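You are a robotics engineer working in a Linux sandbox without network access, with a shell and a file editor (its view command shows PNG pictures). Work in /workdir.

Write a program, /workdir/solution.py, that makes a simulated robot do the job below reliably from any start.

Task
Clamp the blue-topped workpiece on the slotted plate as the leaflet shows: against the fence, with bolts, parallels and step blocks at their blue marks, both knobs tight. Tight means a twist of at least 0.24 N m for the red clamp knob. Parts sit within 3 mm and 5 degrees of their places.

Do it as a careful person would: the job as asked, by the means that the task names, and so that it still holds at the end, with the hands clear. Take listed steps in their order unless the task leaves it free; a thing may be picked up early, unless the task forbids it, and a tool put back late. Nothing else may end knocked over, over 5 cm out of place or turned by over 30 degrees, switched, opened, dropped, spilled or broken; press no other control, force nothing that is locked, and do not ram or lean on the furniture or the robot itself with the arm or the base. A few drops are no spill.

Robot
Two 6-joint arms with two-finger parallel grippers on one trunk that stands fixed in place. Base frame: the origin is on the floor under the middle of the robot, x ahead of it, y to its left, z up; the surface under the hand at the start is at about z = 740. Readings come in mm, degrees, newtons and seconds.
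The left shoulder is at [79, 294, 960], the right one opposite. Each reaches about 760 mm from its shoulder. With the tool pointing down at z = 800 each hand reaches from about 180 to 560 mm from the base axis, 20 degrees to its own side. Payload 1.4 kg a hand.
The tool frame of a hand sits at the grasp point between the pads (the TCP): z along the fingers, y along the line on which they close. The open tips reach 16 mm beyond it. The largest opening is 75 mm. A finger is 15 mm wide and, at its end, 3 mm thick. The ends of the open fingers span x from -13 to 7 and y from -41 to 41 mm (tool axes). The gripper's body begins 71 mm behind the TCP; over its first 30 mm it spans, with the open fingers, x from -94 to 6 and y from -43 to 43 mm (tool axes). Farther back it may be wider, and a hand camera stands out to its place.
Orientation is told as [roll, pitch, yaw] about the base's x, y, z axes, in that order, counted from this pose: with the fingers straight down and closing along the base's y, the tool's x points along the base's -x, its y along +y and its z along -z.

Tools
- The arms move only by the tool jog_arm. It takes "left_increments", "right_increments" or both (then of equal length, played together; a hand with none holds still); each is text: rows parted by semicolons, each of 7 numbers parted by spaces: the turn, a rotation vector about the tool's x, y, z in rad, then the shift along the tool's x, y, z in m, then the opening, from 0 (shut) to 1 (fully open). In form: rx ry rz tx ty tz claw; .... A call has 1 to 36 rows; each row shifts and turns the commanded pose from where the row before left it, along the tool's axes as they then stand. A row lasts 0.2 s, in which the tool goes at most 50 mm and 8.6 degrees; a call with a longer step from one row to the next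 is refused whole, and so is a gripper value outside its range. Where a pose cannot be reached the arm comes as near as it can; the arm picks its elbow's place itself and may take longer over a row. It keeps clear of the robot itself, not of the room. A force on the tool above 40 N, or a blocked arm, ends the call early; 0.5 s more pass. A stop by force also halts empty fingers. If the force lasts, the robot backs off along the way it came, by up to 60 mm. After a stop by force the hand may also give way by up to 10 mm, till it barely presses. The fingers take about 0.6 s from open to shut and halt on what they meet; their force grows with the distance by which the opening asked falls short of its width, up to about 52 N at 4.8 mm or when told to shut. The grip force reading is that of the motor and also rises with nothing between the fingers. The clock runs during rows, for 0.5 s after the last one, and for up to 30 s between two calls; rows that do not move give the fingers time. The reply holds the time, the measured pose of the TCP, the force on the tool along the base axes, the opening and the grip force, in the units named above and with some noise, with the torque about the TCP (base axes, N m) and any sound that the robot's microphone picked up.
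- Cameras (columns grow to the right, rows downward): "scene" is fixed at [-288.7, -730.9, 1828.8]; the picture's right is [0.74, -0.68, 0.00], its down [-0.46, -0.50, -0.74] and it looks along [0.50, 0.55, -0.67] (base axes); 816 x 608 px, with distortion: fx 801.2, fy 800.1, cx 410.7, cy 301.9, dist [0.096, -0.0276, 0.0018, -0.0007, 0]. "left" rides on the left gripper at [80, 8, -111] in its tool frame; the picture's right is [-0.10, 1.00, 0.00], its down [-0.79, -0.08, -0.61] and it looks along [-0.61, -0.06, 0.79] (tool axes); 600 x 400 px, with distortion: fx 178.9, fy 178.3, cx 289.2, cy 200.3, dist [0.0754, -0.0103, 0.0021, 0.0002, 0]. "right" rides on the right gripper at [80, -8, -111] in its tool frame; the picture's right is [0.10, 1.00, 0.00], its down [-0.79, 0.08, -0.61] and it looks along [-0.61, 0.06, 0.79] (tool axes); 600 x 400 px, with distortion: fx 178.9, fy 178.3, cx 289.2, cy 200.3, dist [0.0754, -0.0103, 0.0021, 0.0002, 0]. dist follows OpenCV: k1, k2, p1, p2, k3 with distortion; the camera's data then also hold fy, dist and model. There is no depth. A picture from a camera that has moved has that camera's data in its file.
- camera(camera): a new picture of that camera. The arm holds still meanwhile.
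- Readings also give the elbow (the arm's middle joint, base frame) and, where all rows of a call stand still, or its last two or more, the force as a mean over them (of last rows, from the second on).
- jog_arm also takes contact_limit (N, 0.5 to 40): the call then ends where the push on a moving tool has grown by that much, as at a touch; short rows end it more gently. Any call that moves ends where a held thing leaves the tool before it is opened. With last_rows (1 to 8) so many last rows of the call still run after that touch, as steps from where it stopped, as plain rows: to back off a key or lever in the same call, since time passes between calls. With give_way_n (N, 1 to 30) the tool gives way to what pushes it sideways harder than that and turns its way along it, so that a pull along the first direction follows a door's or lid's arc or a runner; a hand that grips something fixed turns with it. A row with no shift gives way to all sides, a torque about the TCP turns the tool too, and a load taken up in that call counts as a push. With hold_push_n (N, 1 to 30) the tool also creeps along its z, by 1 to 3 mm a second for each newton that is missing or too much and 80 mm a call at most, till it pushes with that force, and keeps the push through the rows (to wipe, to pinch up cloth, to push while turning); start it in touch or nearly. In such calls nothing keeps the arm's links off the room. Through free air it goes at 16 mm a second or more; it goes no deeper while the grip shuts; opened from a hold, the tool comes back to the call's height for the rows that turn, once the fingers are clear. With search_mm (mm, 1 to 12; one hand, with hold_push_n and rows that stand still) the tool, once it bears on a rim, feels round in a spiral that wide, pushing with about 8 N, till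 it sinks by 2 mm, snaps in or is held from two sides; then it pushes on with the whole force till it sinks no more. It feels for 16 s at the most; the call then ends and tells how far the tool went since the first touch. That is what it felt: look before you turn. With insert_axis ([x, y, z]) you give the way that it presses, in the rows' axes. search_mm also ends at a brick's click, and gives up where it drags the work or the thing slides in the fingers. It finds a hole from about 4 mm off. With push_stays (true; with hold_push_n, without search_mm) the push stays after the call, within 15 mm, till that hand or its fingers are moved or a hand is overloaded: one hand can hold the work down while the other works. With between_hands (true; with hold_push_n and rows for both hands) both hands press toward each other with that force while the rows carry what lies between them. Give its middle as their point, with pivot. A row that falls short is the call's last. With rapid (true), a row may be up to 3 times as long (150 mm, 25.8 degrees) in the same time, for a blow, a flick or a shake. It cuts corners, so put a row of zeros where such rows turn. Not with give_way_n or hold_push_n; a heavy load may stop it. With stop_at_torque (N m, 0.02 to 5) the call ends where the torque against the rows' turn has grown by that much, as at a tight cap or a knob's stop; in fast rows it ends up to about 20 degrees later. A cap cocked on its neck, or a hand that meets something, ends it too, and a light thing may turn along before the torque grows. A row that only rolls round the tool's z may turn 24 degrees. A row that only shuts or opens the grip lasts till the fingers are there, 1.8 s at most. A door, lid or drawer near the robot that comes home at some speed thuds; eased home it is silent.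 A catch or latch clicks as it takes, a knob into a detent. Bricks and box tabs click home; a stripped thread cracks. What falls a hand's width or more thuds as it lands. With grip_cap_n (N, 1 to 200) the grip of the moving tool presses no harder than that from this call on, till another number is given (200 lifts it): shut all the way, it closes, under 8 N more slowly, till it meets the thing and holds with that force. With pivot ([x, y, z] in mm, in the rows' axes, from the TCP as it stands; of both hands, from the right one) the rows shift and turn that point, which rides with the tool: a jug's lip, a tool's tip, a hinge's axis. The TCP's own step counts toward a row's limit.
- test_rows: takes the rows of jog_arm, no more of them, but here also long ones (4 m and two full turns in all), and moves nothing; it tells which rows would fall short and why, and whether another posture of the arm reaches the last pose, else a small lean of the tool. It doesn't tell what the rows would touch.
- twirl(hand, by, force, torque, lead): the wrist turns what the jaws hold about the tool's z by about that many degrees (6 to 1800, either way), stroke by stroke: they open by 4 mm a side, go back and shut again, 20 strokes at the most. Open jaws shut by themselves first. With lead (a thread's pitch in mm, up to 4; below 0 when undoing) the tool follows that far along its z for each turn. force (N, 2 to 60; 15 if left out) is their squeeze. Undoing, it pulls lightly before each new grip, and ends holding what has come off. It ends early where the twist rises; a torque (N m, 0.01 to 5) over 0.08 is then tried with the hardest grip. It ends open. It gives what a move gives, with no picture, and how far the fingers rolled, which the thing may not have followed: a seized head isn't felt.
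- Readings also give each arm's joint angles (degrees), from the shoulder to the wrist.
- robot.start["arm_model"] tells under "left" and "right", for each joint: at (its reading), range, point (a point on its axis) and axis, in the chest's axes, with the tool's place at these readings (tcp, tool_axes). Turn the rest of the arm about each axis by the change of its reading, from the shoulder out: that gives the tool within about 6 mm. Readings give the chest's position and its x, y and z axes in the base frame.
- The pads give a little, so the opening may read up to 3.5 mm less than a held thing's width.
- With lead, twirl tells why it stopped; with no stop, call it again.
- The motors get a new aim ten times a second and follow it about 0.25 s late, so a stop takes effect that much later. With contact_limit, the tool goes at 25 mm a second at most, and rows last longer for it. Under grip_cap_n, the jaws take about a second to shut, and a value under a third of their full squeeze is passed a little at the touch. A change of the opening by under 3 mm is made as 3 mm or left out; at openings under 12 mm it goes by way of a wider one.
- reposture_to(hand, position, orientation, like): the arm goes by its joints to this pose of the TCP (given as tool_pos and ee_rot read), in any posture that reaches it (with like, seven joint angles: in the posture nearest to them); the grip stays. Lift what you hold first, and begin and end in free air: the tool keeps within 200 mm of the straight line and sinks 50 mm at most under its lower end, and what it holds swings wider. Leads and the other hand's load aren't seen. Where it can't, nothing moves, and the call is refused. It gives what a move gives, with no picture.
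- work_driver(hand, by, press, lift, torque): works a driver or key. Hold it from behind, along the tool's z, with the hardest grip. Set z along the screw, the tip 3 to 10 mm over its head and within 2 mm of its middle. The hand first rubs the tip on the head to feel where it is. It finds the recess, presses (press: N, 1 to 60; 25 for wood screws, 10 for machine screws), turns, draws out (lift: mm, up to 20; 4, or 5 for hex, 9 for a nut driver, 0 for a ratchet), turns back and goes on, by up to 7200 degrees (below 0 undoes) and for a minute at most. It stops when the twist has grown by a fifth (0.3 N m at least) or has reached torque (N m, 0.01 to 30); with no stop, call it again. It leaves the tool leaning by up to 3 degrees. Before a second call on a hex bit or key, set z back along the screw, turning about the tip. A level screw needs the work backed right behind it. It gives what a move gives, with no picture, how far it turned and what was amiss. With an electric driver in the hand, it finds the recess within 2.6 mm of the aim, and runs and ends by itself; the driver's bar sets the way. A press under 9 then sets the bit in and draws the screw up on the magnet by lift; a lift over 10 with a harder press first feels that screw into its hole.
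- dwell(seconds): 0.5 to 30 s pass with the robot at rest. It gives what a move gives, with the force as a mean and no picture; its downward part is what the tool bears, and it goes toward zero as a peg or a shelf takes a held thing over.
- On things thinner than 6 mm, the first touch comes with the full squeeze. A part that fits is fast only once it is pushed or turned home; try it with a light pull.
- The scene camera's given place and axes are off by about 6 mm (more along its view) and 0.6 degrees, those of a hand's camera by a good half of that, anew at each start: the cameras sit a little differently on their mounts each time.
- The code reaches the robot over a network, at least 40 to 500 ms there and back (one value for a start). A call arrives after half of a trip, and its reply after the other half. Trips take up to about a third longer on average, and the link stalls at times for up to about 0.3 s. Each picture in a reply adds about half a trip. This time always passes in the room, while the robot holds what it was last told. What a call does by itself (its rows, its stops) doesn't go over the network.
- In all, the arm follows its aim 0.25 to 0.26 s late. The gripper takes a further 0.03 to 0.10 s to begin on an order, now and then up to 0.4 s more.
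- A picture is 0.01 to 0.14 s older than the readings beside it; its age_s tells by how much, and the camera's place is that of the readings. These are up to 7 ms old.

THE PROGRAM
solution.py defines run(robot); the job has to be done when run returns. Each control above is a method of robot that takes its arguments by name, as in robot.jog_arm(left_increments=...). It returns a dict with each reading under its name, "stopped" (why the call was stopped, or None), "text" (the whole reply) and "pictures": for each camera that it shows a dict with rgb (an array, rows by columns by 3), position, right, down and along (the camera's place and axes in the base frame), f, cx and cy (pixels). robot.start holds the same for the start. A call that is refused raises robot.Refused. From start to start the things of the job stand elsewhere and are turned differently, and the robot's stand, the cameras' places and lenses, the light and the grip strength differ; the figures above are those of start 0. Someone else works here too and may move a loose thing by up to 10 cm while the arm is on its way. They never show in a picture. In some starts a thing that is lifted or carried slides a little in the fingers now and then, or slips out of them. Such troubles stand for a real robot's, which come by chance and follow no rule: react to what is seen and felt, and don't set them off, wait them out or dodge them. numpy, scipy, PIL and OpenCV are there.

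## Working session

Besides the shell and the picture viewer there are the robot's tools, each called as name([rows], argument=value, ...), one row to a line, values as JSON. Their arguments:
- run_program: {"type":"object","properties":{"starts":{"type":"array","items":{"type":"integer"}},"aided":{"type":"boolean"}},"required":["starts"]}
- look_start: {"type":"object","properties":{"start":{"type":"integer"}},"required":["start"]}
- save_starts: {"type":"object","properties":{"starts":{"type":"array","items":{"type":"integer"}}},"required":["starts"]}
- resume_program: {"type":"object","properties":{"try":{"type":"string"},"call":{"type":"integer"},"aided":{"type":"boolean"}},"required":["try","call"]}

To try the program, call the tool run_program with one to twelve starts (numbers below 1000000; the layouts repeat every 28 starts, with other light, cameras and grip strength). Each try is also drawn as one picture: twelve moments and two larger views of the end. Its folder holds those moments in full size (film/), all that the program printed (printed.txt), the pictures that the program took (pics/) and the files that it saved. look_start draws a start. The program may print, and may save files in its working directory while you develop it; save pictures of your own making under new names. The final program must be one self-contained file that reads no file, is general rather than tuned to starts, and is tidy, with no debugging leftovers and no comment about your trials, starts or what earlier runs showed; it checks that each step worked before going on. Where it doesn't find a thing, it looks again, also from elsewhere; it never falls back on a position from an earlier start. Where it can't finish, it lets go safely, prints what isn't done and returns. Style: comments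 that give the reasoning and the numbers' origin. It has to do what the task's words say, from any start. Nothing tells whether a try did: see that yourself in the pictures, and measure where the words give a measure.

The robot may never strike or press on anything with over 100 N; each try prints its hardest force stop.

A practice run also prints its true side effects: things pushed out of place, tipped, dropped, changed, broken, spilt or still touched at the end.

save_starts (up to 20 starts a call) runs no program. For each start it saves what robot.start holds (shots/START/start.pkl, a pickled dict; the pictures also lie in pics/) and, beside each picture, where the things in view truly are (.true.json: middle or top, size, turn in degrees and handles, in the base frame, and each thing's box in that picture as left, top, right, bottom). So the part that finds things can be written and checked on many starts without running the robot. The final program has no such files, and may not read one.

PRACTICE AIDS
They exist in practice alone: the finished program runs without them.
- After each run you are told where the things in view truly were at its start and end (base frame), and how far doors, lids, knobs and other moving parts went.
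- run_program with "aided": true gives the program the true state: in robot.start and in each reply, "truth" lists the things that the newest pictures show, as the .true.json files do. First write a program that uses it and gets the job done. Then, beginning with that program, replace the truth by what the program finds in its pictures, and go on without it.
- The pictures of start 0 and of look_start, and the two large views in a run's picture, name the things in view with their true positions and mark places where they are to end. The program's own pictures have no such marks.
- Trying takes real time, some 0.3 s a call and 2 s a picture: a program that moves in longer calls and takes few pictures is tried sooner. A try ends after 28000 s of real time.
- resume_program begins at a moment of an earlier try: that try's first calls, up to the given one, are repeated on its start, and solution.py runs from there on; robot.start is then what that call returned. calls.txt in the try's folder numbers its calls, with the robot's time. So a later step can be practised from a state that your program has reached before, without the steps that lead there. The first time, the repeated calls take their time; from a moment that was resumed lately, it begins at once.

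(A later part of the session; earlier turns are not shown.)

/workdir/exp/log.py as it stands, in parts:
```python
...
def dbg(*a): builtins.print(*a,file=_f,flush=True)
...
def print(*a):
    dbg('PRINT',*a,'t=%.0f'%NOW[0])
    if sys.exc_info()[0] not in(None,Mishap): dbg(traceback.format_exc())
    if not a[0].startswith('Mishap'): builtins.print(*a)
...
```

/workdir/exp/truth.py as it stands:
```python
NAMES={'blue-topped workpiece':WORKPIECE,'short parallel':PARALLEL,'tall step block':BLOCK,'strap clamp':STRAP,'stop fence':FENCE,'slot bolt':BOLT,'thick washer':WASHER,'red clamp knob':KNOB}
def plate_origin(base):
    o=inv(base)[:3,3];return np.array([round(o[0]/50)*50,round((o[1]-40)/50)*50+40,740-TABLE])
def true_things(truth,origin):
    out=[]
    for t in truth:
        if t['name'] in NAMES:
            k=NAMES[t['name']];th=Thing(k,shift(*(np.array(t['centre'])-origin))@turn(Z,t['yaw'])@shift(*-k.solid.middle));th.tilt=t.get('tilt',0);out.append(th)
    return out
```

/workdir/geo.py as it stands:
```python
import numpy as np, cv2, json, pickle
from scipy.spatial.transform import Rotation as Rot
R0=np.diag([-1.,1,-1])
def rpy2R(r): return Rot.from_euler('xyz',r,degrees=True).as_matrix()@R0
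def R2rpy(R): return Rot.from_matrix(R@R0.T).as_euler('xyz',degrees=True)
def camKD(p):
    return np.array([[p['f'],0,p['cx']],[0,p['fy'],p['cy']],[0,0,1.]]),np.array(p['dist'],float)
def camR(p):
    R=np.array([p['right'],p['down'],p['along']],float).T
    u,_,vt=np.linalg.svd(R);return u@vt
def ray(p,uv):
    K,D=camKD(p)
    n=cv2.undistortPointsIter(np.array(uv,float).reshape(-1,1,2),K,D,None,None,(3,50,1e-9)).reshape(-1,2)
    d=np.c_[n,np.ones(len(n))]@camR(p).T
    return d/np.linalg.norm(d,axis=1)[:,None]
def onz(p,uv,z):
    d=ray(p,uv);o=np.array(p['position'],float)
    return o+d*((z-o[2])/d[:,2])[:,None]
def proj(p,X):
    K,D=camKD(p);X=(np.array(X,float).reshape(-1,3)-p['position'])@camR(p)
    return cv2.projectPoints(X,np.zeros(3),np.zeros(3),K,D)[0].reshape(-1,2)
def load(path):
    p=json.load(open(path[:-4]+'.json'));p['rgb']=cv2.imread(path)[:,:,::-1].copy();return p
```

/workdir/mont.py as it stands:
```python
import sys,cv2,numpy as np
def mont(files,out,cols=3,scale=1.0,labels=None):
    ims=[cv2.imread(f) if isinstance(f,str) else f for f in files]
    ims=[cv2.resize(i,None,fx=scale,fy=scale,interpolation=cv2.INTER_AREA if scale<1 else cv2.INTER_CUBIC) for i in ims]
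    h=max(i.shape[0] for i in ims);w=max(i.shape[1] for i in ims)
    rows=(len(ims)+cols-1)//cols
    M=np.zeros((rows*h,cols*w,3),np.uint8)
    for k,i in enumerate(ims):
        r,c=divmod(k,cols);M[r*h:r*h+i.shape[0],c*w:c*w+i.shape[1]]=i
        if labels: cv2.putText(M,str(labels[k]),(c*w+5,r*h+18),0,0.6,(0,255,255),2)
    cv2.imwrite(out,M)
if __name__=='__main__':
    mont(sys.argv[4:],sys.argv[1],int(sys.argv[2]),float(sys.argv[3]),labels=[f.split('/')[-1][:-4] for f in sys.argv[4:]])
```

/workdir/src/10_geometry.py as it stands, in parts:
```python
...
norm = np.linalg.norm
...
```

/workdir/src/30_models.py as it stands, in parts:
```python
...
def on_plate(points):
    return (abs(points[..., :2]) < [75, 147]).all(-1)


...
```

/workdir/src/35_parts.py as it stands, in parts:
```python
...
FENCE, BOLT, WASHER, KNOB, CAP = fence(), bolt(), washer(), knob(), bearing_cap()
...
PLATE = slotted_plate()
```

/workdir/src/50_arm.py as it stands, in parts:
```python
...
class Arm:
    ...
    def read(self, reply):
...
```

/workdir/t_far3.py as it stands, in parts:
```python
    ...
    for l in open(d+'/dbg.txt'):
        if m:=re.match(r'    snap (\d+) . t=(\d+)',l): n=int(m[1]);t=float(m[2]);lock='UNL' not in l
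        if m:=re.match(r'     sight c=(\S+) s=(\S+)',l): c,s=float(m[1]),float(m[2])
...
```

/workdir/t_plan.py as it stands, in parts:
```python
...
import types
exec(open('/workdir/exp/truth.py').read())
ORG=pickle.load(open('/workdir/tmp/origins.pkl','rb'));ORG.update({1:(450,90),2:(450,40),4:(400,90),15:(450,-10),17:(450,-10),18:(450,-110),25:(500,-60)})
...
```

```bash
cd /workdir && export OMP_NUM_THREADS=1 && for r in runs/051_*; do echo $r; grep -E "^PRINT|^Traceback| pick" $r/dbg.txt | cut -c1-150; done; awk '/STEP step block -1/{f=1} f' runs/051_start289/dbg.txt | grep -vE "^     (load|grip|settle|sight)|   wind" | cut -c1-200; python - <<'E'
import pickle
L=pickle.load(open('runs/051_start289/log.pkl','rb'))
for s in L['snaps'][26:]: print(s['n'],s['name'],[t['centre'] for t in s['truth'] if 'block' in t['name']])
E
```

```text
runs/051_start233
 pick step block left cost 8.1 w 25 tilt 30 q [ 12.  61.  63.  23.  80. -10.] hold [  2.   0.  30. 174.   0. -47.] to (-125.0 -30.0 -30.0 yaw 60.0 til
 pick step block right cost 2.8 w 27 tilt 7 q [  48.   47.   84.   47.   83. -101.] hold [  -5.    9.   38.  123. -123.   -8.] to (0.0 -78.2 0.0 yaw -
PRINT Mishap: a step block does not sit in the fingers as it should. t=200
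 pick step block right cost 2.5 w 27 tilt 8 q [ 32.  33. 108.  27.  90.   3.] hold [  -5.    9.   38.  123. -123.   -8.] to (0.0 -78.2 0.0 yaw -90.0 t
 pick step block left cost 4.8 w 27 tilt 37 q [ -5.  66.  54.  26.  64. -30.] hold [  14.   -9.   36. -106. -106.   36.] to (0.0 78.2 0.0 yaw 90.0 til
PRINT Mishap: the left arm was stopped (stopped in row 9 (left hand): the held thing left the tool; the commanded pose is now the measured one). t=347
 pick step block left cost 5.9 w 27 tilt 45 q [ -7.  59.  70.  11.  58. -30.] hold [  16.   -9.   35. -101. -101.   42.] to (0.0 78.2 0.0 yaw 90.0 til
PRINT blocks placed: 2 t=441
runs/051_start243
 pick step block left cost 4.8 w 27 tilt 38 q [ 27.  63.  59.  27. 108.  29.] hold [  14.    9.   36.  106. -106.  -36.] to (0.0 -78.2 0.0 yaw -90.0 t
PRINT Mishap: a step block is 4.3 mm off its place. t=296
 pick step block right cost 2.1 w 27 tilt 0 q [26. 56. 61. 63. 93. 22.] hold [   0.    9.   37.  127. -127.   -0.] to (2.5 -81.6 -0.2 yaw -89.3 tilt 0
 pick step block left cost 10.7 w 18 tilt 60 q [ -4.  72.  53.   2.  53. -24.] hold [ 32. -13.  27. -91. -91.  52.] to (0.0 78.2 0.0 yaw 90.0 tilt 0.0
PRINT Mishap: the fingers missed a step block. t=384
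 pick step block left cost 10.0 w 27 tilt 52 q [ -3.  76.  42.  16.  58. -27.] hold [ 12.  -9.  36. -96. -96.  47.] to (0.0 78.2 0.0 yaw 90.0 tilt 0.0
PRINT Mishap: a step block is 2.2 mm off its place. t=466
 pick step block left cost 2.2 w 27 tilt 7 q [27. 51. 70. 53. 90. 27.] hold [  11.   -9.   35. -123. -123.    8.] to (-2.2 78.6 -0.4 yaw 90.0 tilt 0.1
PRINT blocks placed: 2 t=572
runs/051_start261
 pick step block left cost 8.1 w 25 tilt 30 q [ 12.  61.  63.  23.  79. -10.] hold [  2.   0.  30. 174.   0. -47.] to (-125.0 -30.0 -30.0 yaw 60.0 til
 pick step block right cost 2.8 w 27 tilt 7 q [  48.   47.   84.   47.   83. -101.] hold [  -5.    9.   38.  123. -123.   -8.] to (0.0 -78.2 0.0 yaw -
 pick step block left cost 10.4 w 18 tilt 60 q [-10.  75.  46.  -2.  59. -14.] hold [ 32. -13.  27. -91. -91.  52.] to (0.0 78.2 0.0 yaw 90.0 tilt 0.0
PRINT Mishap: a step block is 2.2 mm off its place. t=300
 pick step block left cost 2.1 w 27 tilt 7 q [20. 52. 67. 50. 90. 23.] hold [  11.   -9.   35. -123. -123.    8.] to (-2.1 78.6 -0.1 yaw 89.4 tilt 0.1
PRINT blocks placed: 2 t=409
runs/051_start271
 pick step block left cost 4.8 w 27 tilt 38 q [ 26.  63.  59.  26. 108.  29.] hold [  14.    9.   36.  106. -106.  -36.] to (0.0 -78.2 0.0 yaw -90.0 t
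 pick step block left cost 10.1 w 27 tilt 60 q [ -4.  72.  55.  -0.  54. -24.] hold [ 25.  -9.  22. -91. -91.  52.] to (0.0 78.2 0.0 yaw 90.0 tilt 0.0
PRINT blocks placed: 2 t=488
runs/051_start289
 pick step block left cost 8.1 w 25 tilt 30 q [ 12.  65.  57.  25.  80. -10.] hold [ 11.   0.  18. 174.   0. -47.] to (-125.0 40.0 -30.0 yaw 60.0 tilt
 pick step block right cost 2.7 w 27 tilt 7 q [ 53.  60.  58.  59.  83. -97.] hold [  -5.    9.   38.  123. -123.   -8.] to (0.0 -78.2 0.0 yaw -90.0 t
 pick step block left cost 10.6 w 18 tilt 60 q [-10.  77.  44.  -1.  60. -14.] hold [ 32. -13.  27. -91. -91.  52.] to (0.0 78.2 0.0 yaw 90.0 tilt 0.0
PRINT Mishap: the left arm was stopped (stopped in row 12 (left hand): the held thing left the tool; the commanded pose is now the measured one). t=27
 pick step block left cost 5.9 w 27 tilt 38 q [  5.  67.  51.  26.  66. -27.] hold [   6.   -9.   39. -106. -106.   36.] to (0.0 78.2 0.0 yaw 90.0 til
PRINT blocks placed: 2 t=371
runs/051_start299
 pick step block left cost 4.8 w 27 tilt 38 q [ 26.  63.  59.  26. 108.  29.] hold [  14.    9.   36.  106. -106.  -36.] to (0.0 -78.2 0.0 yaw -90.0 t
PRINT Mishap: a step block is 2.1 mm off its place. t=286
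 pick step block right cost 2.1 w 27 tilt 0 q [26. 56. 61. 63. 93. 22.] hold [   0.    9.   37.  127. -127.   -0.] to (1.0 -76.4 -0.4 yaw -89.2 tilt 0
 pick step block left cost 10.7 w 18 tilt 60 q [ -4.  73.  53.   2.  53. -24.] hold [ 32. -13.  27. -91. -91.  52.] to (0.0 78.2 0.0 yaw 90.0 tilt 0.0
PRINT Mishap: a step block is 10.5 mm off its place. t=441
 pick step block left cost 2.2 w 27 tilt 7 q [26. 54. 65. 56. 91. 27.] hold [  11.   -9.   35. -123. -123.    8.] to (0.0 78.2 0.0 yaw 90.0 tilt 0.0)
PRINT blocks placed: 2 t=586
runs/051_start317
 pick step block left cost 8.1 w 25 tilt 30 q [ 12.  61.  64.  22.  79. -11.] hold [  2.   0.  30. 174.   0. -47.] to (-125.0 -30.0 -30.0 yaw 60.0 til
 pick step block right cost 2.8 w 27 tilt 7 q [  48.   47.   84.   47.   83. -102.] hold [  -5.    9.   38.  123. -123.   -8.] to (0.0 -78.2 0.0 yaw -
 pick step block left cost 10.4 w 18 tilt 60 q [ -9.  76.  46.  -2.  60. -14.] hold [ 32. -13.  27. -91. -91.  52.] to (0.0 78.2 0.0 yaw 90.0 tilt 0.0
PRINT Mishap: a step block is 1.5 mm off its place. t=331
 pick step block left cost 2.1 w 27 tilt 8 q [20. 52. 67. 49. 90. 24.] hold [  11.   -9.   35. -123. -123.    8.] to (-1.4 78.2 -0.7 yaw 89.9 tilt 0.2
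PRINT blocks placed: 2 t=421
runs/051_start327
 pick step block left cost 4.8 w 27 tilt 38 q [ 27.  63.  59.  26. 108.  29.] hold [  14.    9.   36.  106. -106.  -36.] to (0.0 -78.2 0.0 yaw -90.0 t
 pick step block left cost 10.1 w 27 tilt 60 q [ -4.  72.  55.  -0.  54. -24.] hold [ 25.  -9.  22. -91. -91.  52.] to (0.0 78.2 0.0 yaw 90.0 tilt 0.0
PRINT Mishap: a step block is 1.6 mm off its place. t=338
 pick step block left cost 2.2 w 27 tilt 7 q [27. 52. 69. 54. 90. 27.] hold [  11.   -9.   35. -123. -123.    8.] to (0.9 77.0 -0.2 yaw 90.2 tilt 0.1)
PRINT blocks placed: 2 t=441
STEP step block -1
    snap 27 l t=129 plate n=189 s=0.66 [ 0.6  0.4 -2.   0.1 -0.   0.1]
    snap 28 l t=133 plate n=27 s=0.88 UNLOCKED
   sightings step block [27, 28] 0.81+0.51 [136. 115.  -7.] | 0.62+0.23 [130. 119. -23.] | 0.45+0.33 [133. 138. -15.] | 0.29+0.20 [152. 133. -15.]
   sightings strap [27, 28] 0.45+0.22 [148. 112. -28.] | 0.35+0.21 [144. 131. -12.] | 0.39+0.21 [139. 105. -17.] | 0.22+0.15 [148. 143. -23.]
  inspect step block (136.5 115.4 -29.9 yaw 150.6 tilt 0.2) err [-0.5  0.3  0.6] yaw 1 cpu 32
 pick step block left cost 8.1 w 25 tilt 30 q [ 12.  65.  57.  25.  80. -10.] hold [ 11.   0.  18. 174.   0. -47.] to (-125.0 40.0 -30.0 yaw 60.0 tilt 0.0)
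    snap 29 l t=142 plate n=403 s=0.81 [ 1.   1.1 -1.  -0.1 -0.1 -0. ]
   track step block (136.9 115.2 -30.1 yaw 150.4 tilt 0.1) moved [-0.3 -0.1 -0.2  0.   0.1 -0.1] err [-0.1  0.2  0.4] yaw 0
    snap 30 l t=143 plate n=392 s=0.81 [ 0.4 -0.2 -0.1 -0.   0.  -0. ]
   track step block (137.3 114.9 -30.4 yaw 150.5 tilt 0.2) moved [-0.5  0.1 -0.2 -0.   0.1  0. ] err [ 0.2 -0.1  0.1] yaw 0
    snap 31 l t=159 plate n=468 s=0.81 [ 0.5 -0.1  1.8 -0.3 -0.1 -0.1]
   see_load SLID (128.6 118.4 9.9 yaw 150.6 tilt 1.8) err [0.3 0.1 0.4] yaw -0 T2
    snap 32 l t=164 plate n=732 s=0.68 [-1.2 -2.3 -0.3 -0.4  0.2 -0.1]
   see_load  (-123.0 46.7 -12.1 yaw 60.9 tilt 0.9) err [-0.1 -0.6 -0.6] yaw -0 T2
    snap 33 l t=166 plate n=672 s=0.61 [ 0.4 -0.5  0.4 -0.1 -0.1 -0. ]
   see_load  (-123.8 40.7 -25.8 yaw 59.9 tilt 0.3) err [-0.9 -0.3 -0.3] yaw -0 T1
    snap 34 l t=168 plate n=678 s=0.61 [-0.1  0.1  0.1 -0.   0.   0. ]
   see_load  (-122.0 37.3 -25.8 yaw 59.8 tilt 0.9) err [-0.2 -0.5 -0.3] yaw -0 T1
  approach ->-0.3 (-123.8 38.1 -30.3 yaw 59.6 tilt 0.5) F [-3.7, 1.9, 1.2]
    snap 35 l t=170 plate n=651 s=0.60 [-0.3  0.3 -0.7  0.   0.1  0. ]
  feel_load (-123.4 38.4 -29.9 yaw 59.7 tilt 0.4) err [-0.5  0.6 -0.4] yaw 1 T1
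  touch_down off 2.2 (-123.4 38.4 -29.9 yaw 59.7 tilt 0.4) aim (-125.0 40.0 -30.0 yaw 60.0 tilt 0.0)
    snap 36 l t=175 plate n=719 s=0.78 [-0.3 -0.4  0.8  0.   0.  -0. ]
   track step block (-123.3 38.2 -30.1 yaw 58.9 tilt 0.1) moved [-0.1 -0.1 -0.1  0.1  0.1 -1.1] err [-0.2  0.2  0.4] yaw -1
    snap 37 l t=177 plate n=449 s=0.70 [ 0.1  0.1  0.4 -0.   0.   0.1]
    snap 38 l t=182 plate n=1002 s=0.72 [-1.8  0.6 -1.2  0.2  0.3  0. ]
   sightings step block [37, 38] 0.72+0.49 [-123.   38.   -7.] | 0.59+0.24 [-120.   46.  -22.]
   sightings strap [37, 38] 0.34+0.15 [-133.   34.  -18.] | 0.40+0.16 [-108.   32.  -19.] | 0.23+0.14 [-89.  28. -26.]
  inspect step block (-122.6 37.7 -29.9 yaw 60.4 tilt 0.3) err [ 0.4 -0.2  0.6] yaw 0 cpu 37
 pick step block right cost 2.7 w 27 tilt 7 q [ 53.  60.  58.  59.  83. -97.] hold [  -5.    9.   38.  123. -123.   -8.] to (0.0 -78.2 0.0 yaw -90.0 tilt 0.0)
    snap 39 r t=198 plate n=441 s=0.77 [-0.3  2.4  0.2  0.2  0.   0.1]
   track step block (-123.1 38.3 -30.0 yaw 59.5 tilt 0.3) moved [ 0.3  0.7 -0.1  0.  -0.1 -0.9] err [-0.   0.4  0.5] yaw -1
    snap 40 r t=199 plate n=419 s=0.76 [-0.3  0.2 -0.5 -0.1  0.1  0.1]
   track step block (-123.1 38.4 -30.1 yaw 59.5 tilt 0.2) moved [ 0.   0.1 -0.1  0.  -0.1  0. ] err [-0.1  0.5  0.4] yaw -0
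    snap 41 r t=210 plate n=421 s=0.79 [ 0.2 -0.1  1.6 -0.  -0.1  0. ]
   see_load  (-123.9 37.2 17.0 yaw 59.3 tilt 0.7) err [0.2 0.4 0.5] yaw -1 T1
    snap 42 r t=217 plate n=898 s=0.92 [ 0.3  0.1  0.6  0.1 -0.  -0. ]
   see_load  (-10.2 -78.7 10.7 yaw -89.7 tilt 1.3) err [ 0.2 -0.4 -0.8] yaw -1 T1
    snap 43 r t=219 plate n=919 s=0.92 [-0.2 -0.1 -0.1 -0.   0.1  0. ]
   see_load  (2.3 -77.2 3.9 yaw -89.9 tilt 0.7) err [ 0.1 -0.3 -0.6] yaw -1 T1
    snap 44 r t=220 plate n=916 s=0.92 [0.  0.1 0.  0.  0.  0. ]
   see_load  (1.6 -77.4 4.3 yaw -90.0 tilt 0.3) err [ 0.5 -0.5 -0.2] yaw -0
  approach ->-1.1 (-0.2 -78.6 -1.1 yaw -90.1 tilt 0.4) F [-7.6, -4.2, -0.8]
    snap 45 r t=223 plate n=912 s=0.91 [-0.1 -0.1 -0.7 -0.1  0.   0. ]
  feel_load (-0.4 -78.5 0.1 yaw -90.4 tilt 0.3) err [-0.3 -0.5 -0.4] yaw -0
  touch_down off 0.5 (-0.4 -78.5 0.1 yaw -90.4 tilt 0.3) aim (0.0 -78.2 0.0 yaw -90.0 tilt 0.0)
    snap 46 r t=227 plate n=990 s=0.92 [ 0.5  0.2  0.6  0.  -0.1  0. ]
   track step block (-0.2 -78.3 -0.0 yaw -89.9 tilt 0.0) moved [-0.3  0.3 -0.  -0.   0.   0.1] err [-0.2 -0.3  0.5] yaw 0
    snap 47 r t=230 plate n=852 s=0.85 [ 0.   0.1 -0.7 -0.   0.1  0. ]
    snap 48 r t=235 plate n=853 s=0.90 [0.  0.9 0.2 0.2 0.1 0. ]
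  review step block (-0.2 -78.3 -0.1 yaw -89.6 tilt 0.1) err [-0.2 -0.3  0.4] yaw 0
DONE step block -1 (-0.2 -78.3 -0.1 yaw -89.6 tilt 0.1) call 157 t=235 cpu 39
STEP step block 1
    snap 49 l t=247 plate n=0 s=0.00 UNLOCKED
    snap 50 l t=250 plate n=0 s=0.00 UNLOCKED
   sightings step block [49, 50] 0.80+0.62 [261. 282.  -9.] | 0.58+0.12 [262. 287. -24.] | 0.40+0.10 [246. 280. -18.]
   sightings strap [49, 50] 0.54+0.20 [268. 289. -28.] | 0.40+0.22 [253. 279. -21.] | 0.31+0.16 [271. 305. -21.]
  inspect step block (260.7 281.7 -30.1 yaw 54.0 tilt 0.1) err [0.7 0.7 0.4] yaw -1 cpu 42
 pick step block left cost 10.6 w 18 tilt 60 q [-10.  77.  44.  -1.  60. -14.] hold [ 32. -13.  27. -91. -91.  52.] to (0.0 78.2 0.0 yaw 90.0 tilt 0.0)
    snap 51 l t=258 plate n=0 s=0.00 UNLOCKED
   track step block (263.2 282.4 -31.2 yaw 54.3 tilt 0.0) moved [ 2.  -1.6 -1.1  0.  -0.   0.3] err [ 3.2  1.4 -0.7] yaw -1
    snap 52 l t=260 plate n=0 s=0.00 UNLOCKED
   track step block (263.6 282.2 -31.5 yaw 54.8 tilt 0.0) moved [ 0.1 -0.4 -0.3  0.  -0.   0.4] err [ 3.6  1.2 -1. ] yaw -0
    snap 53 l t=268 plate n=0 s=0.00 UNLOCKED
   see_load  (253.3 279.6 2.2 yaw 66.9 tilt 3.3) err [1.5 2.2 1.7] yaw -1 T3
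  !! HALT the left arm was stopped (stopped in row 12 (left hand): the held thing left the tool; the commanded pose is now the measured one) [14.92 30.71 93.58 -5.01 93.98  8.79] ["left joints allow a
  !! MISHAP the left arm was stopped (stopped in row 12 (left hand): the held thing left the tool; the commanded pose is now the measured one) [14.96 30.7  93.57 -5.01 94.08  8.81] from [ -9.94  70.03
PRINT Mishap: the left arm was stopped (stopped in row 12 (left hand): the held thing left the tool; the commanded pose is now the measured one). t=273
    snap 54 l t=283 plate n=309 s=0.93 [ 1.3  0.   1.1  0.  -0.2 -0.1]
    snap 55 l t=286 plate n=680 s=0.80 [ 1.8  0.9  0.9  0.1 -0.2  0.1]
   sightings step block [54, 55] 0.70+0.58 [176. 136.  -7.] | 0.71+0.48 [182. 142. -25.] | 0.55+0.24 [191. 130. -17.] | 0.01+0.05 [132. 102. 134.]
   sightings strap [54, 55] 0.53+0.35 [184. 145. -24.] | 0.35+0.14 [169. 141. -17.] | 0.36+0.16 [180. 144.   4.]
  inspect step block (176.2 135.9 -30.0 yaw 47.2 tilt 0.1) err [ 0.2 -0.2  0.5] yaw 0 cpu 46
 pick step block left cost 5.9 w 27 tilt 38 q [  5.  67.  51.  26.  66. -27.] hold [   6.   -9.   39. -106. -106.   36.] to (0.0 78.2 0.0 yaw 90.0 tilt 0.0)
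    snap 56 l t=294 plate n=426 s=0.78 [ 1.6  1.5 -1.1  0.  -0.3 -0.1]
   track step block (175.6 136.8 -30.3 yaw 48.0 tilt 0.2) moved [ 0.2  1.1 -0.3 -0.1 -0.1  0.8] err [-0.5  0.7  0.2] yaw 1
    snap 57 l t=296 plate n=404 s=0.77 [ 0.3 -0.5  1.3 -0.2 -0.1 -0. ]
   track step block (176.2 136.4 -30.5 yaw 47.9 tilt 0.2) moved [ 0.2 -0.7 -0.2 -0.  -0.  -0.1] err [ 0.2  0.4 -0. ] yaw 1
    snap 58 l t=304 plate n=471 s=0.79 [ 0.2  0.   1.1 -0.1 -0.  -0. ]
   see_load SLID (165.9 137.9 7.9 yaw 48.5 tilt 2.4) err [ 0.8  0.7 -0.7] yaw 0 T2
    snap 59 l t=308 plate n=801 s=0.78 [-0.5  0.9 -1.   0.2  0.2  0.1]
   see_load  (-13.5 80.9 11.4 yaw 89.7 tilt 2.0) err [ 0.3 -0.1 -0.1] yaw 1 T2
    snap 60 l t=312 plate n=787 s=0.77 [ 0.6 -0.2  1.6 -0.  -0.1  0.1]
   see_load  (0.6 78.4 2.9 yaw 89.9 tilt 0.4) err [0.5 0.3 0.4] yaw 1
    snap 61 l t=313 plate n=805 s=0.76 [-0.4  0.1 -0.   0.1  0.1  0. ]
   see_load  (1.1 77.7 3.6 yaw 90.1 tilt 0.5) err [-0.1  0.6  0.1] yaw 1
  approach ->-0.6 (0.2 78.1 -0.6 yaw 90.2 tilt 0.2) F [-1.2, 1.8, 1.1]
    snap 62 l t=315 plate n=785 s=0.77 [-0.6  0.3 -0.7  0.1  0.2  0. ]
  feel_load (0.5 77.9 0.1 yaw 90.2 tilt 0.3) err [ 0.3  0.9 -0.5] yaw 1
  touch_down off 0.5 (0.5 77.9 0.1 yaw 90.2 tilt 0.3) aim (0.0 78.2 0.0 yaw 90.0 tilt 0.0)
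    snap 63 l t=320 plate n=780 s=0.81 [-0.8 -0.4 -0.4  0.   0.1 -0. ]
   track step block (0.1 77.4 -0.0 yaw 90.0 tilt 0.1) moved [-0.4  0.6 -0.   0.  -0.1 -0. ] err [0.1 0.4 0.5] yaw 1
    snap 64 l t=323 plate n=759 s=0.81 [-0.8  0.2 -0.9 -0.   0.2 -0. ]
    snap 65 l t=329 plate n=381 s=0.87 [ 0.3  0.8 -1.1  0.2 -0.  -0. ]
  review step block (0.3 77.2 -0.2 yaw 89.1 tilt 0.1) err [0.4 0.2 0.3] yaw 0
DONE step block 1 (0.3 77.2 -0.2 yaw 89.1 tilt 0.1) call 220 t=329 cpu 48
    snap 66 r t=341 plate n=813 s=0.85 [-0.1  0.3 -0.6  0.1  0.1 -0. ]
    snap 67 r t=346 plate n=745 s=0.82 [-0.  -0.2  0.3 -0.1  0.1 -0. ]
  review step block (2.4 -79.6 -0.1 yaw -89.8 tilt 0.1) err [ 41.4 -22.6   0.4] yaw 0
    snap 68 l t=358 plate n=679 s=0.77 [-0.6  0.4 -0.7  0.1  0.1 -0.1]
    snap 69 l t=362 plate n=625 s=0.76 [-0.3 -0.8  0.1 -0.2  0.1 -0.1]
  review step block (0.3 77.4 -0.3 yaw 89.5 tilt 0.2) err [0.3 0.3 0.2] yaw 0
PRINT blocks placed: 2 t=371
31 left [[629.0, 158.0, 802.0], [760.0, 321.0, 762.0]]
32 left [[377.0, 87.0, 781.0], [760.0, 321.0, 762.0]]
33 left [[377.0, 81.0, 767.0], [760.0, 321.0, 762.0]]
34 left [[378.0, 78.0, 767.0], [760.0, 321.0, 762.0]]
35 left [[377.0, 78.0, 763.0], [760.0, 321.0, 762.0]]
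36 left [[377.0, 78.0, 762.0], [760.0, 321.0, 762.0]]
37 left [[377.0, 78.0, 762.0], [760.0, 321.0, 762.0]]
38 left [[377.0, 78.0, 762.0], [760.0, 321.0, 762.0]]
39 right [[377.0, 78.0, 762.0], [760.0, 321.0, 762.0]]
40 right [[377.0, 78.0, 762.0], [760.0, 321.0, 762.0]]
41 right [[376.0, 77.0, 809.0], [760.0, 321.0, 762.0]]
42 right [[490.0, -38.0, 804.0], [760.0, 321.0, 762.0]]
43 right [[502.0, -37.0, 797.0], [760.0, 321.0, 762.0]]
44 right [[501.0, -37.0, 797.0], [760.0, 321.0, 762.0]]
45 right [[500.0, -38.0, 793.0], [760.0, 321.0, 762.0]]
46 right [[500.0, -38.0, 792.0], [760.0, 321.0, 762.0]]
47 right [[500.0, -38.0, 792.0], [760.0, 321.0, 762.0]]
48 right [[500.0, -38.0, 792.0], [760.0, 321.0, 762.0]]
49 left [[500.0, -38.0, 792.0], [760.0, 321.0, 762.0]]
50 left [[500.0, -38.0, 792.0], [760.0, 321.0, 762.0]]
51 left [[500.0, -38.0, 792.0], [760.0, 321.0, 762.0]]
52 left [[500.0, -38.0, 792.0], [760.0, 321.0, 762.0]]
53 left [[500.0, -38.0, 792.0], [753.0, 318.0, 793.0]]
54 left [[500.0, -38.0, 792.0], [676.0, 176.0, 762.0]]
55 left [[500.0, -38.0, 792.0], [676.0, 176.0, 762.0]]
56 left [[500.0, -38.0, 792.0], [676.0, 176.0, 762.0]]
57 left [[500.0, -38.0, 792.0], [676.0, 176.0, 762.0]]
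58 left [[500.0, -38.0, 792.0], [666.0, 177.0, 801.0]]
59 left [[500.0, -38.0, 792.0], [487.0, 121.0, 804.0]]
60 left [[500.0, -38.0, 792.0], [500.0, 118.0, 795.0]]
61 left [[500.0, -38.0, 792.0], [501.0, 117.0, 796.0]]
62 left [[500.0, -38.0, 792.0], [500.0, 117.0, 793.0]]
63 left [[500.0, -38.0, 792.0], [500.0, 117.0, 792.0]]
64 left [[500.0, -38.0, 792.0], [500.0, 117.0, 792.0]]
65 left [[500.0, -38.0, 792.0], [500.0, 117.0, 792.0]]
66 right [[461.0, -17.0, 792.0], [500.0, 117.0, 792.0]]
67 right [[461.0, -17.0, 792.0], [500.0, 117.0, 792.0]]
68 left [[461.0, -17.0, 792.0], [500.0, 117.0, 792.0]]
69 left [[461.0, -17.0, 792.0], [500.0, 117.0, 792.0]]
```

```bash
cd /workdir && export OMP_NUM_THREADS=1 && cat > t_moved.py <<'E'
from dev import *
import re
exec(open('exp/truth.py').read())
for r in sorted(glob.glob('runs/0[345]*_start*')):
    if int(r[5:8])<35: continue
    try: L=pickle.load(open(r+'/log.pkl','rb'));txt=open(r+'/dbg.txt').read()
    except Exception as e: continue
    S=[s for s in L['snaps'] if s['truth']]
    if len(S)<30 or S[0]['n']>5: continue
    step={};cur='survey';mis={}
    for l in txt.split('\n'):
        if l.startswith('STEP'): cur=l[5:]
        m=re.match(r'    snap (\d+) . t=(\d+)',l)
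        if m: step[int(m[1])]=(cur,int(m[2]));last=int(m[1])
        if 'held thing left' in l or 'missed' in l: mis[last]=1
    o=plate_origin(S[10]['base'])
    for a,b in zip(S,S[1:]):
        for name,k in NAMES.items():
            A=[t for t in a['truth'] if t['name']==name];B=[t for t in b['truth'] if t['name']==name]
            if len(A)!=len(B) or not A or k.name in (a['load'],b['load']) or a['n'] in mis: continue
            for p,q in zip(A,B):
                d=np.subtract(q['centre'],p['centre'])
                if 25<norm(d)<130 and abs(d[2])<2 and not(k is BOLT and abs(p['centre'][0]-o[0])<5) and not any(norm(np.subtract(q['centre'],x['centre']))<2 for x in A):
                    P=np.array(p['centre'])-o
                    print(r[5:],k.name,P[:2].round(),'d',d[:2],'dyaw',q['yaw']-p['yaw'],step[b['n']],'n',b['n'],'hand dist %.0f->%.0f'%(norm(a['tool'][:3,3]-P),norm(b['tool'][:3,3]-P)),'ON PLATE' if on_plate(P) else '')
E
python t_moved.py
```

```text
035_start39 workpiece [-118.  246.] d [-28. -94.] dyaw -5.0 ('parallel -1', 476) n 76 hand dist 112->93 
035_start41 step block [131.  39.] d [  4. -63.] dyaw 19.0 ('bolt -1', 265) n 41 hand dist 157->274 
035_start42 step block [138. 194.] d [ 36. -48.] dyaw 3.0 ('step block -1', 898) n 143 hand dist 180->126 
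035_start45 workpiece [-144.  134.] d [ 18. -58.] dyaw 0.0 ('workpiece 0', 497) n 91 hand dist 80->65 
039_start62 step block [-124.   -9.] d [-53. -39.] dyaw 1.0 ('step block -1', 924) n 152 hand dist 62->64 
039_start72 step block [117. 123.] d [ 30. -68.] dyaw -1.0 ('step block -1', 922) n 155 hand dist 157->64 
041_start103 parallel [-125.   80.] d [-35. -49.] dyaw 0.0 ('parallel 1', 706) n 122 hand dist 86->69 
041_start107 step block [-125.  111.] d [-14. -73.] dyaw -1.0 ('step block -1', 674) n 126 hand dist 64->50 
041_start90 parallel [-50. 210.] d [57. 14.] dyaw -15.0 ('parallel -1', 401) n 73 hand dist 71->36 
041_start96 parallel [-14. -21.] d [-11.  28.] dyaw -1.0 ('parallel -1', 653) n 108 hand dist 58->64 ON PLATE
042_start131 workpiece [-136.  181.] d [  3. -98.] dyaw -6.0 ('workpiece 0', 792) n 163 hand dist 218->69 
042_start138 parallel [-35. 238.] d [ 8. 57.] dyaw 0.0 ('parallel 1', 778) n 134 hand dist 84->85 
042_start96 strap [  1. 212.] d [-64. -10.] dyaw 3.0 ('strap -1', 1274) n 215 hand dist 85->69 
046_start152 strap [  1. 212.] d [ 61. -43.] dyaw 4.0 ('strap -1', 1176) n 220 hand dist 68->30 
046_start159 knob [ -67. -292.] d [60. -3.] dyaw -8.0 ('knob -1', 1502) n 301 hand dist 78->76 
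046_start160 step block [123.  90.] d [  0. -80.] dyaw -19.0 ('bolt 1', 244) n 39 hand dist 161->111 
046_start163 strap [-115.  200.] d [-17.  66.] dyaw 4.0 ('strap -1', 2045) n 382 hand dist 65->27 
048_start172 step block [118. 170.] d [ 15. -61.] dyaw 5.0 ('parallel -1', 470) n 64 hand dist 166->129 
048_start180 strap [102. 267.] d [-41. -45.] dyaw -4.0 ('strap 1', 1222) n 230 hand dist 84->77 
048_start184 parallel [-112.  143.] d [-33. -90.] dyaw 0.0 ('parallel -1', 462) n 65 hand dist 266->66 
048_start188 parallel [-65. 234.] d [-94.  32.] dyaw -6.0 ('parallel -1', 392) n 69 hand dist 83->86 
049_start188 parallel [-65. 234.] d [-94.  32.] dyaw -6.0 ('parallel -1', 392) n 2 hand dist 82->86 
050_start196 parallel [-129.  202.] d [ 52. -28.] dyaw 0.0 ('parallel -1', 463) n 69 hand dist 84->82 
050_start197 step block [222. 295.] d [ 64. -64.] dyaw -10.0 ('step block 1', 912) n 135 hand dist 61->56 
050_start198 strap [120. 279.] d [-78. -31.] dyaw -6.0 ('strap 1', 936) n 184 hand dist 71->27 
050_start203 workpiece [-154.  253.] d [  8. -43.] dyaw 4.0 ('workpiece 0', 500) n 93 hand dist 67->66 
050_start203 workpiece [-146.  210.] d [  5. -30.] dyaw 0.0 ('workpiece 0', 507) n 94 hand dist 77->76 
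050_start223 strap [ 94. 223.] d [84. 36.] dyaw 0.0 ('strap 1', 1047) n 185 hand dist 66->25 
051_start233 step block [260. 280.] d [-89. -36.] dyaw -1.0 ('step block 1', 297) n 63 hand dist 442->60 
051_start289 step block [  0. -78.] d [-39.  21.] dyaw 0.0 ('step block 1', 341) n 66 hand dist 190->56 ON PLATE
```

```bash
cd /workdir && export OMP_NUM_THREADS=1 && sed -i "s/'ON PLATE' if on_plate(P) else '')/'ON PLATE' if on_plate(P) else '',a['name'],b['name'],a['load'],b['load'],'open %.0f %.0f'%(a['opening'],b['opening']))/" t_moved.py && python t_moved.py | awk '{print $1,$2,$(NF-6),$(NF-5),$(NF-4),$(NF-3),$(NF-1),$NF}' | tr '\n' ';'; sed -n 48,200p src/70_rig.py
```

```text
035_start39 workpiece left left None None 75 26;035_start41 step right right None None 20 20;035_start42 step right left None None 18 75;035_start45 workpiece left left None None 26 66;039_start62 step left right None None 41 75;039_start72 step right left None None 75 75;041_start103 parallel left right None None 26 26;041_start107 step right right None None 75 41;041_start90 parallel left left None None 26 26;041_start96 parallel right right None None 69 69;042_start131 workpiece left left None None 27 27;042_start138 parallel left left None None 16 16;042_start96 strap left left None None 44 40;046_start152 strap left left None None 40 40;046_start159 knob right right None None 38 38;046_start160 step right right None None 20 20;046_start163 strap right right None None 41 41;048_start172 step left left None None 75 75;048_start180 strap left left None None 40 40;048_start184 parallel right left None None 62 75;048_start188 parallel left left None None 75 75;049_start188 parallel left left None None 75 75;050_start196 parallel left left None None 75 75;050_start197 step left left None None 41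 41;050_start198 strap left left None None 40 40;050_start203 workpiece left left None None 20 20;050_start203 workpiece left left None None 20 66;050_start223 strap left left None None 40 40;051_start233 step right left None None 44 41;051_start289 step left right None None 44 44;class Rig:
    """The two arms with their cameras, and the bench as far as it is known."""

    def __init__(self, robot):
        self.arms = [Arm(robot, "left"), Arm(robot, "right")]
        self.bench = Bench()

    def other(self, arm):
        return self.arms[arm is self.arms[0]]

    def snap(self, arm, search=False):
        """Take a picture and, where it shows enough of the plate, calibrate the arm by it."""
        picture, model = arm.picture(), arm.model

        def plate_in_camera(state):
            return inv(model.tool(arm.q, arm.play, state) @ model.mount(state))

        def view(locked=False):
            blockers = hand_blockers(arm.tool, arm.width + 0.4 if arm.load else arm.opening)
            return View(picture, inv(plate_in_camera(model.state)), blockers, arm.brown, locked)

        others = self.bench.solids()[1:]
        if arm.load:
            others.append((arm.load.kind.solid, arm.tool @ arm.hold))
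        first = view()
        if search:
            loose = np.diag([6, 6, 10, 3, 3, 2.0])
            fit = best_fit([first], PLATE_MARKS, plate_guesses(first), loose)
            fit = Fit([first], PLATE_MARKS, fit.pose, loose)
        else:
            fit = Fit([first], PLATE_MARKS, np.eye(4), 1.5 * model.doubt(plate_in_camera), others)
        if fit.count <= 150 or fit.support <= 0.5:
            return first
        model.absorb(plate_in_camera, inv(first.pose) @ fit.pose, fit.information)
        return view(locked=True)

    def see_fingers(self, arm):
        """Find how the camera sits on its mount, from the fingers' outline."""
        model = arm.model

        def hand_in_camera(state):
            return inv(model.mount(state))

        view = View(arm.picture(), model.mount())
        basis = 1.5 * model.doubt(hand_in_camera)
        fit = Fit([view], finger_marks(arm.opening), np.eye(4), basis)
        if fit.support > 0.5:
            model.absorb(hand_in_camera, inv(view.pose) @ fit.pose, fit.information)

    def calibrate(self, arm):
        """Find the plate, then learn the arm's errors from views of it all round."""
        self.other(arm).follow([PARKED], 34)
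        for x, y in ((330, 130), (300, 40), (380, 200), (260, 130)):
            arm.follow([backward(shift(x, arm.side * y, 965) @ FINGERS_DOWN, arm.side)], 34)
            arm.synchronise()
            for opening in (25, MAX_OPENING):
                arm.grip(opening)
                self.see_fingers(arm)
            if self.snap(arm, search=True).locked:
                break
        else:
            raise Mishap("the slotted plate was not found")
        self.bench.fixtures[BEAM] = arm.model.base()
        views = []
        for heading, tilt, distance in ((0, 20, 270), (-25, 35, 250), (-60, 20, 230),
                                        (35, 15, 220), (-20, 50, 200)):
            for view in self.look(arm, (0, 0, 0), distance, heading=heading * arm.side, tilt=tilt):
                views.append(view if view.locked else self.snap(arm, search=True))
        self.bench.fixtures[BEAM] = arm.model.base()
        arm.brown[:] = table_brown(views)

    def room(self, arm, relief, tools, headroom):
        """Sideways room of the hand and its load."""
        room = relief.hand_room(tools, arm.opening, headroom)
        if arm.load:
            room = np.minimum(room, relief.room(apply(tools @ arm.hold, arm.load.kind.skin), headroom))
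        return room

    def rise(self, arm, q, height):
        """Waypoints from q upward; aslant where the arm cannot go straight up."""
        tool = arm.model.tool(q)
        inward = unit((arm.shoulder - tool[:3, 3]) * [1, 1, 0])
        for slant in (0, 0.4, -0.4, 0.9, -0.9):
            offsets = np.outer(np.linspace(0, height, height // 25 + 2), slant * inward + [0, 0, 1])
            path = arm.joints(np.array([shift(*offset) @ tool for offset in offsets[1:]]))
            if np.isfinite(comfort(path, 2)).all():
                return list(path)
        return []

    def route(self, arm, goal):
        """The lowest way to the joint angles `goal` that has room, or else the roomiest."""
        relief, options = self.bench.relief(floor=CRUISE), []
        between = np.r_[(arm.q[0] + goal[0]) / 2, 10, 95, 70, 90, (arm.q[5] + goal[5]) / 2]
        for height, detour in [(h, []) for h in (0, 20, 45, 75, 110, 160)] + [(75, [between])]:
            up, down = ([q, *self.rise(arm, q, height)] if height else [q] for q in (arm.q, goal))
            path = joint_path([up[-1], *detour, down[-1]])
            room = self.room(arm, relief, arm.model.tool(path), 7)
            # Each end has been judged by itself, so only the way between them counts.
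            away = np.minimum(abs(path - arm.q).max(1), abs(path - goal).max(1)) > 1.5
            faults = (room[away] < 5).sum() + 3 * np.isinf(comfort(path[away], 3)).sum()
            options.append((faults, [*up[1:], *detour, *down[::-1]]))
            if not faults:
                break
        return min(options, key=lambda option: option[0])[1]

    def travel(self, arm, goal):
        """Go to the joint angles `goal`, with the other arm out of the way."""
        if goal is not PARKED and abs(self.other(arm).q - PARKED).max() > 10:
            self.travel(self.other(arm), PARKED)
        arm.follow(self.route(arm, goal), 34)
        arm.synchronise()

    def viewpoint(self, arm, point, distance, radius=40, heading=None, tilt=0, avoid=()):
        """Joint angles from which the camera sees `point` clear of the fingers, or None.

        The line of sight is about `tilt` from the vertical, and unlike those of the views in
        `avoid`.
        """
        poses, pairs = hand_poses(np.arange(-180, 180, 15), np.arange(-30, 61, 10))
        # Between the picture's upper edge and the fingertips there are 44 degrees of free sight.
        half = min(np.degrees(np.arctan(radius / distance)), 21)
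        down = np.tan(np.radians(np.linspace(half - 5, 35 - half, 3)))
        rays = unit(np.array([(-x, y, 1) for x in down for y in (-0.45, 0, 0.45)]))
        mount = arm.model.mount()[:3, 3]
        tools = np.repeat(poses, len(rays), 0)
        pairs, rays = np.repeat(pairs, len(rays), 0), np.tile(rays, (len(poses), 1))
        sight = np.einsum("nij,nj->ni", tools[:, :3, :3], rays)
        tools[:, :3, 3] = point - distance * sight - tools[:, :3, :3] @ mount
        q = arm.joints(tools)
        cost = comfort(q) + arm.distrust(q) + abs(np.nan_to_num(q) - arm.q).max(1) / 120 + abs(rays[:, 1])
        cost += abs(np.degrees(np.arccos(-sight[:, 2].clip(-1, 1))) - tilt) / 15
        if heading is not None:
            cost += abs((pairs[:, 0] - heading + 180) % 360 - 180) / 20
        for view in avoid:
            cost += 4 * np.exp(-(norm(sight - unit(point - view.eye), axis=1) / 0.5) ** 2)
        for solid, pose in self.bench.fixtures.items():
            eyes = apply(inv(pose), point - distance * sight)
            middle, front = apply(inv(pose), point + [[0, 0, 5], [-radius / 2, 0, 5]])
            cost[solid.hides(eyes, middle)] += np.inf if solid is BEAM else 2
            cost[solid.hides(eyes, front)] += 4 if solid is BEAM else 2
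        best = np.argsort(cost)[:min(300, np.isfinite(cost).sum())]
        best = best[self.room(arm, self.bench.relief(floor=CRUISE), tools[best], 10) >= 12]
        return q[best[0]] if len(best) else None

    def look(self, arm, point, distance, **wishes):
        """A list with one view of the point; it is empty where the arm has no view of it."""
        for extra in (0, 30, 70, 130):
            q = self.viewpoint(arm, np.array(point, float), distance + extra, **wishes)
            if q is not None:
                with contextlib.suppress(Mishap):  # an arm that is stopped tries from farther off
                    self.travel(arm, q)
                    return [self.snap(arm)]
        return []
```

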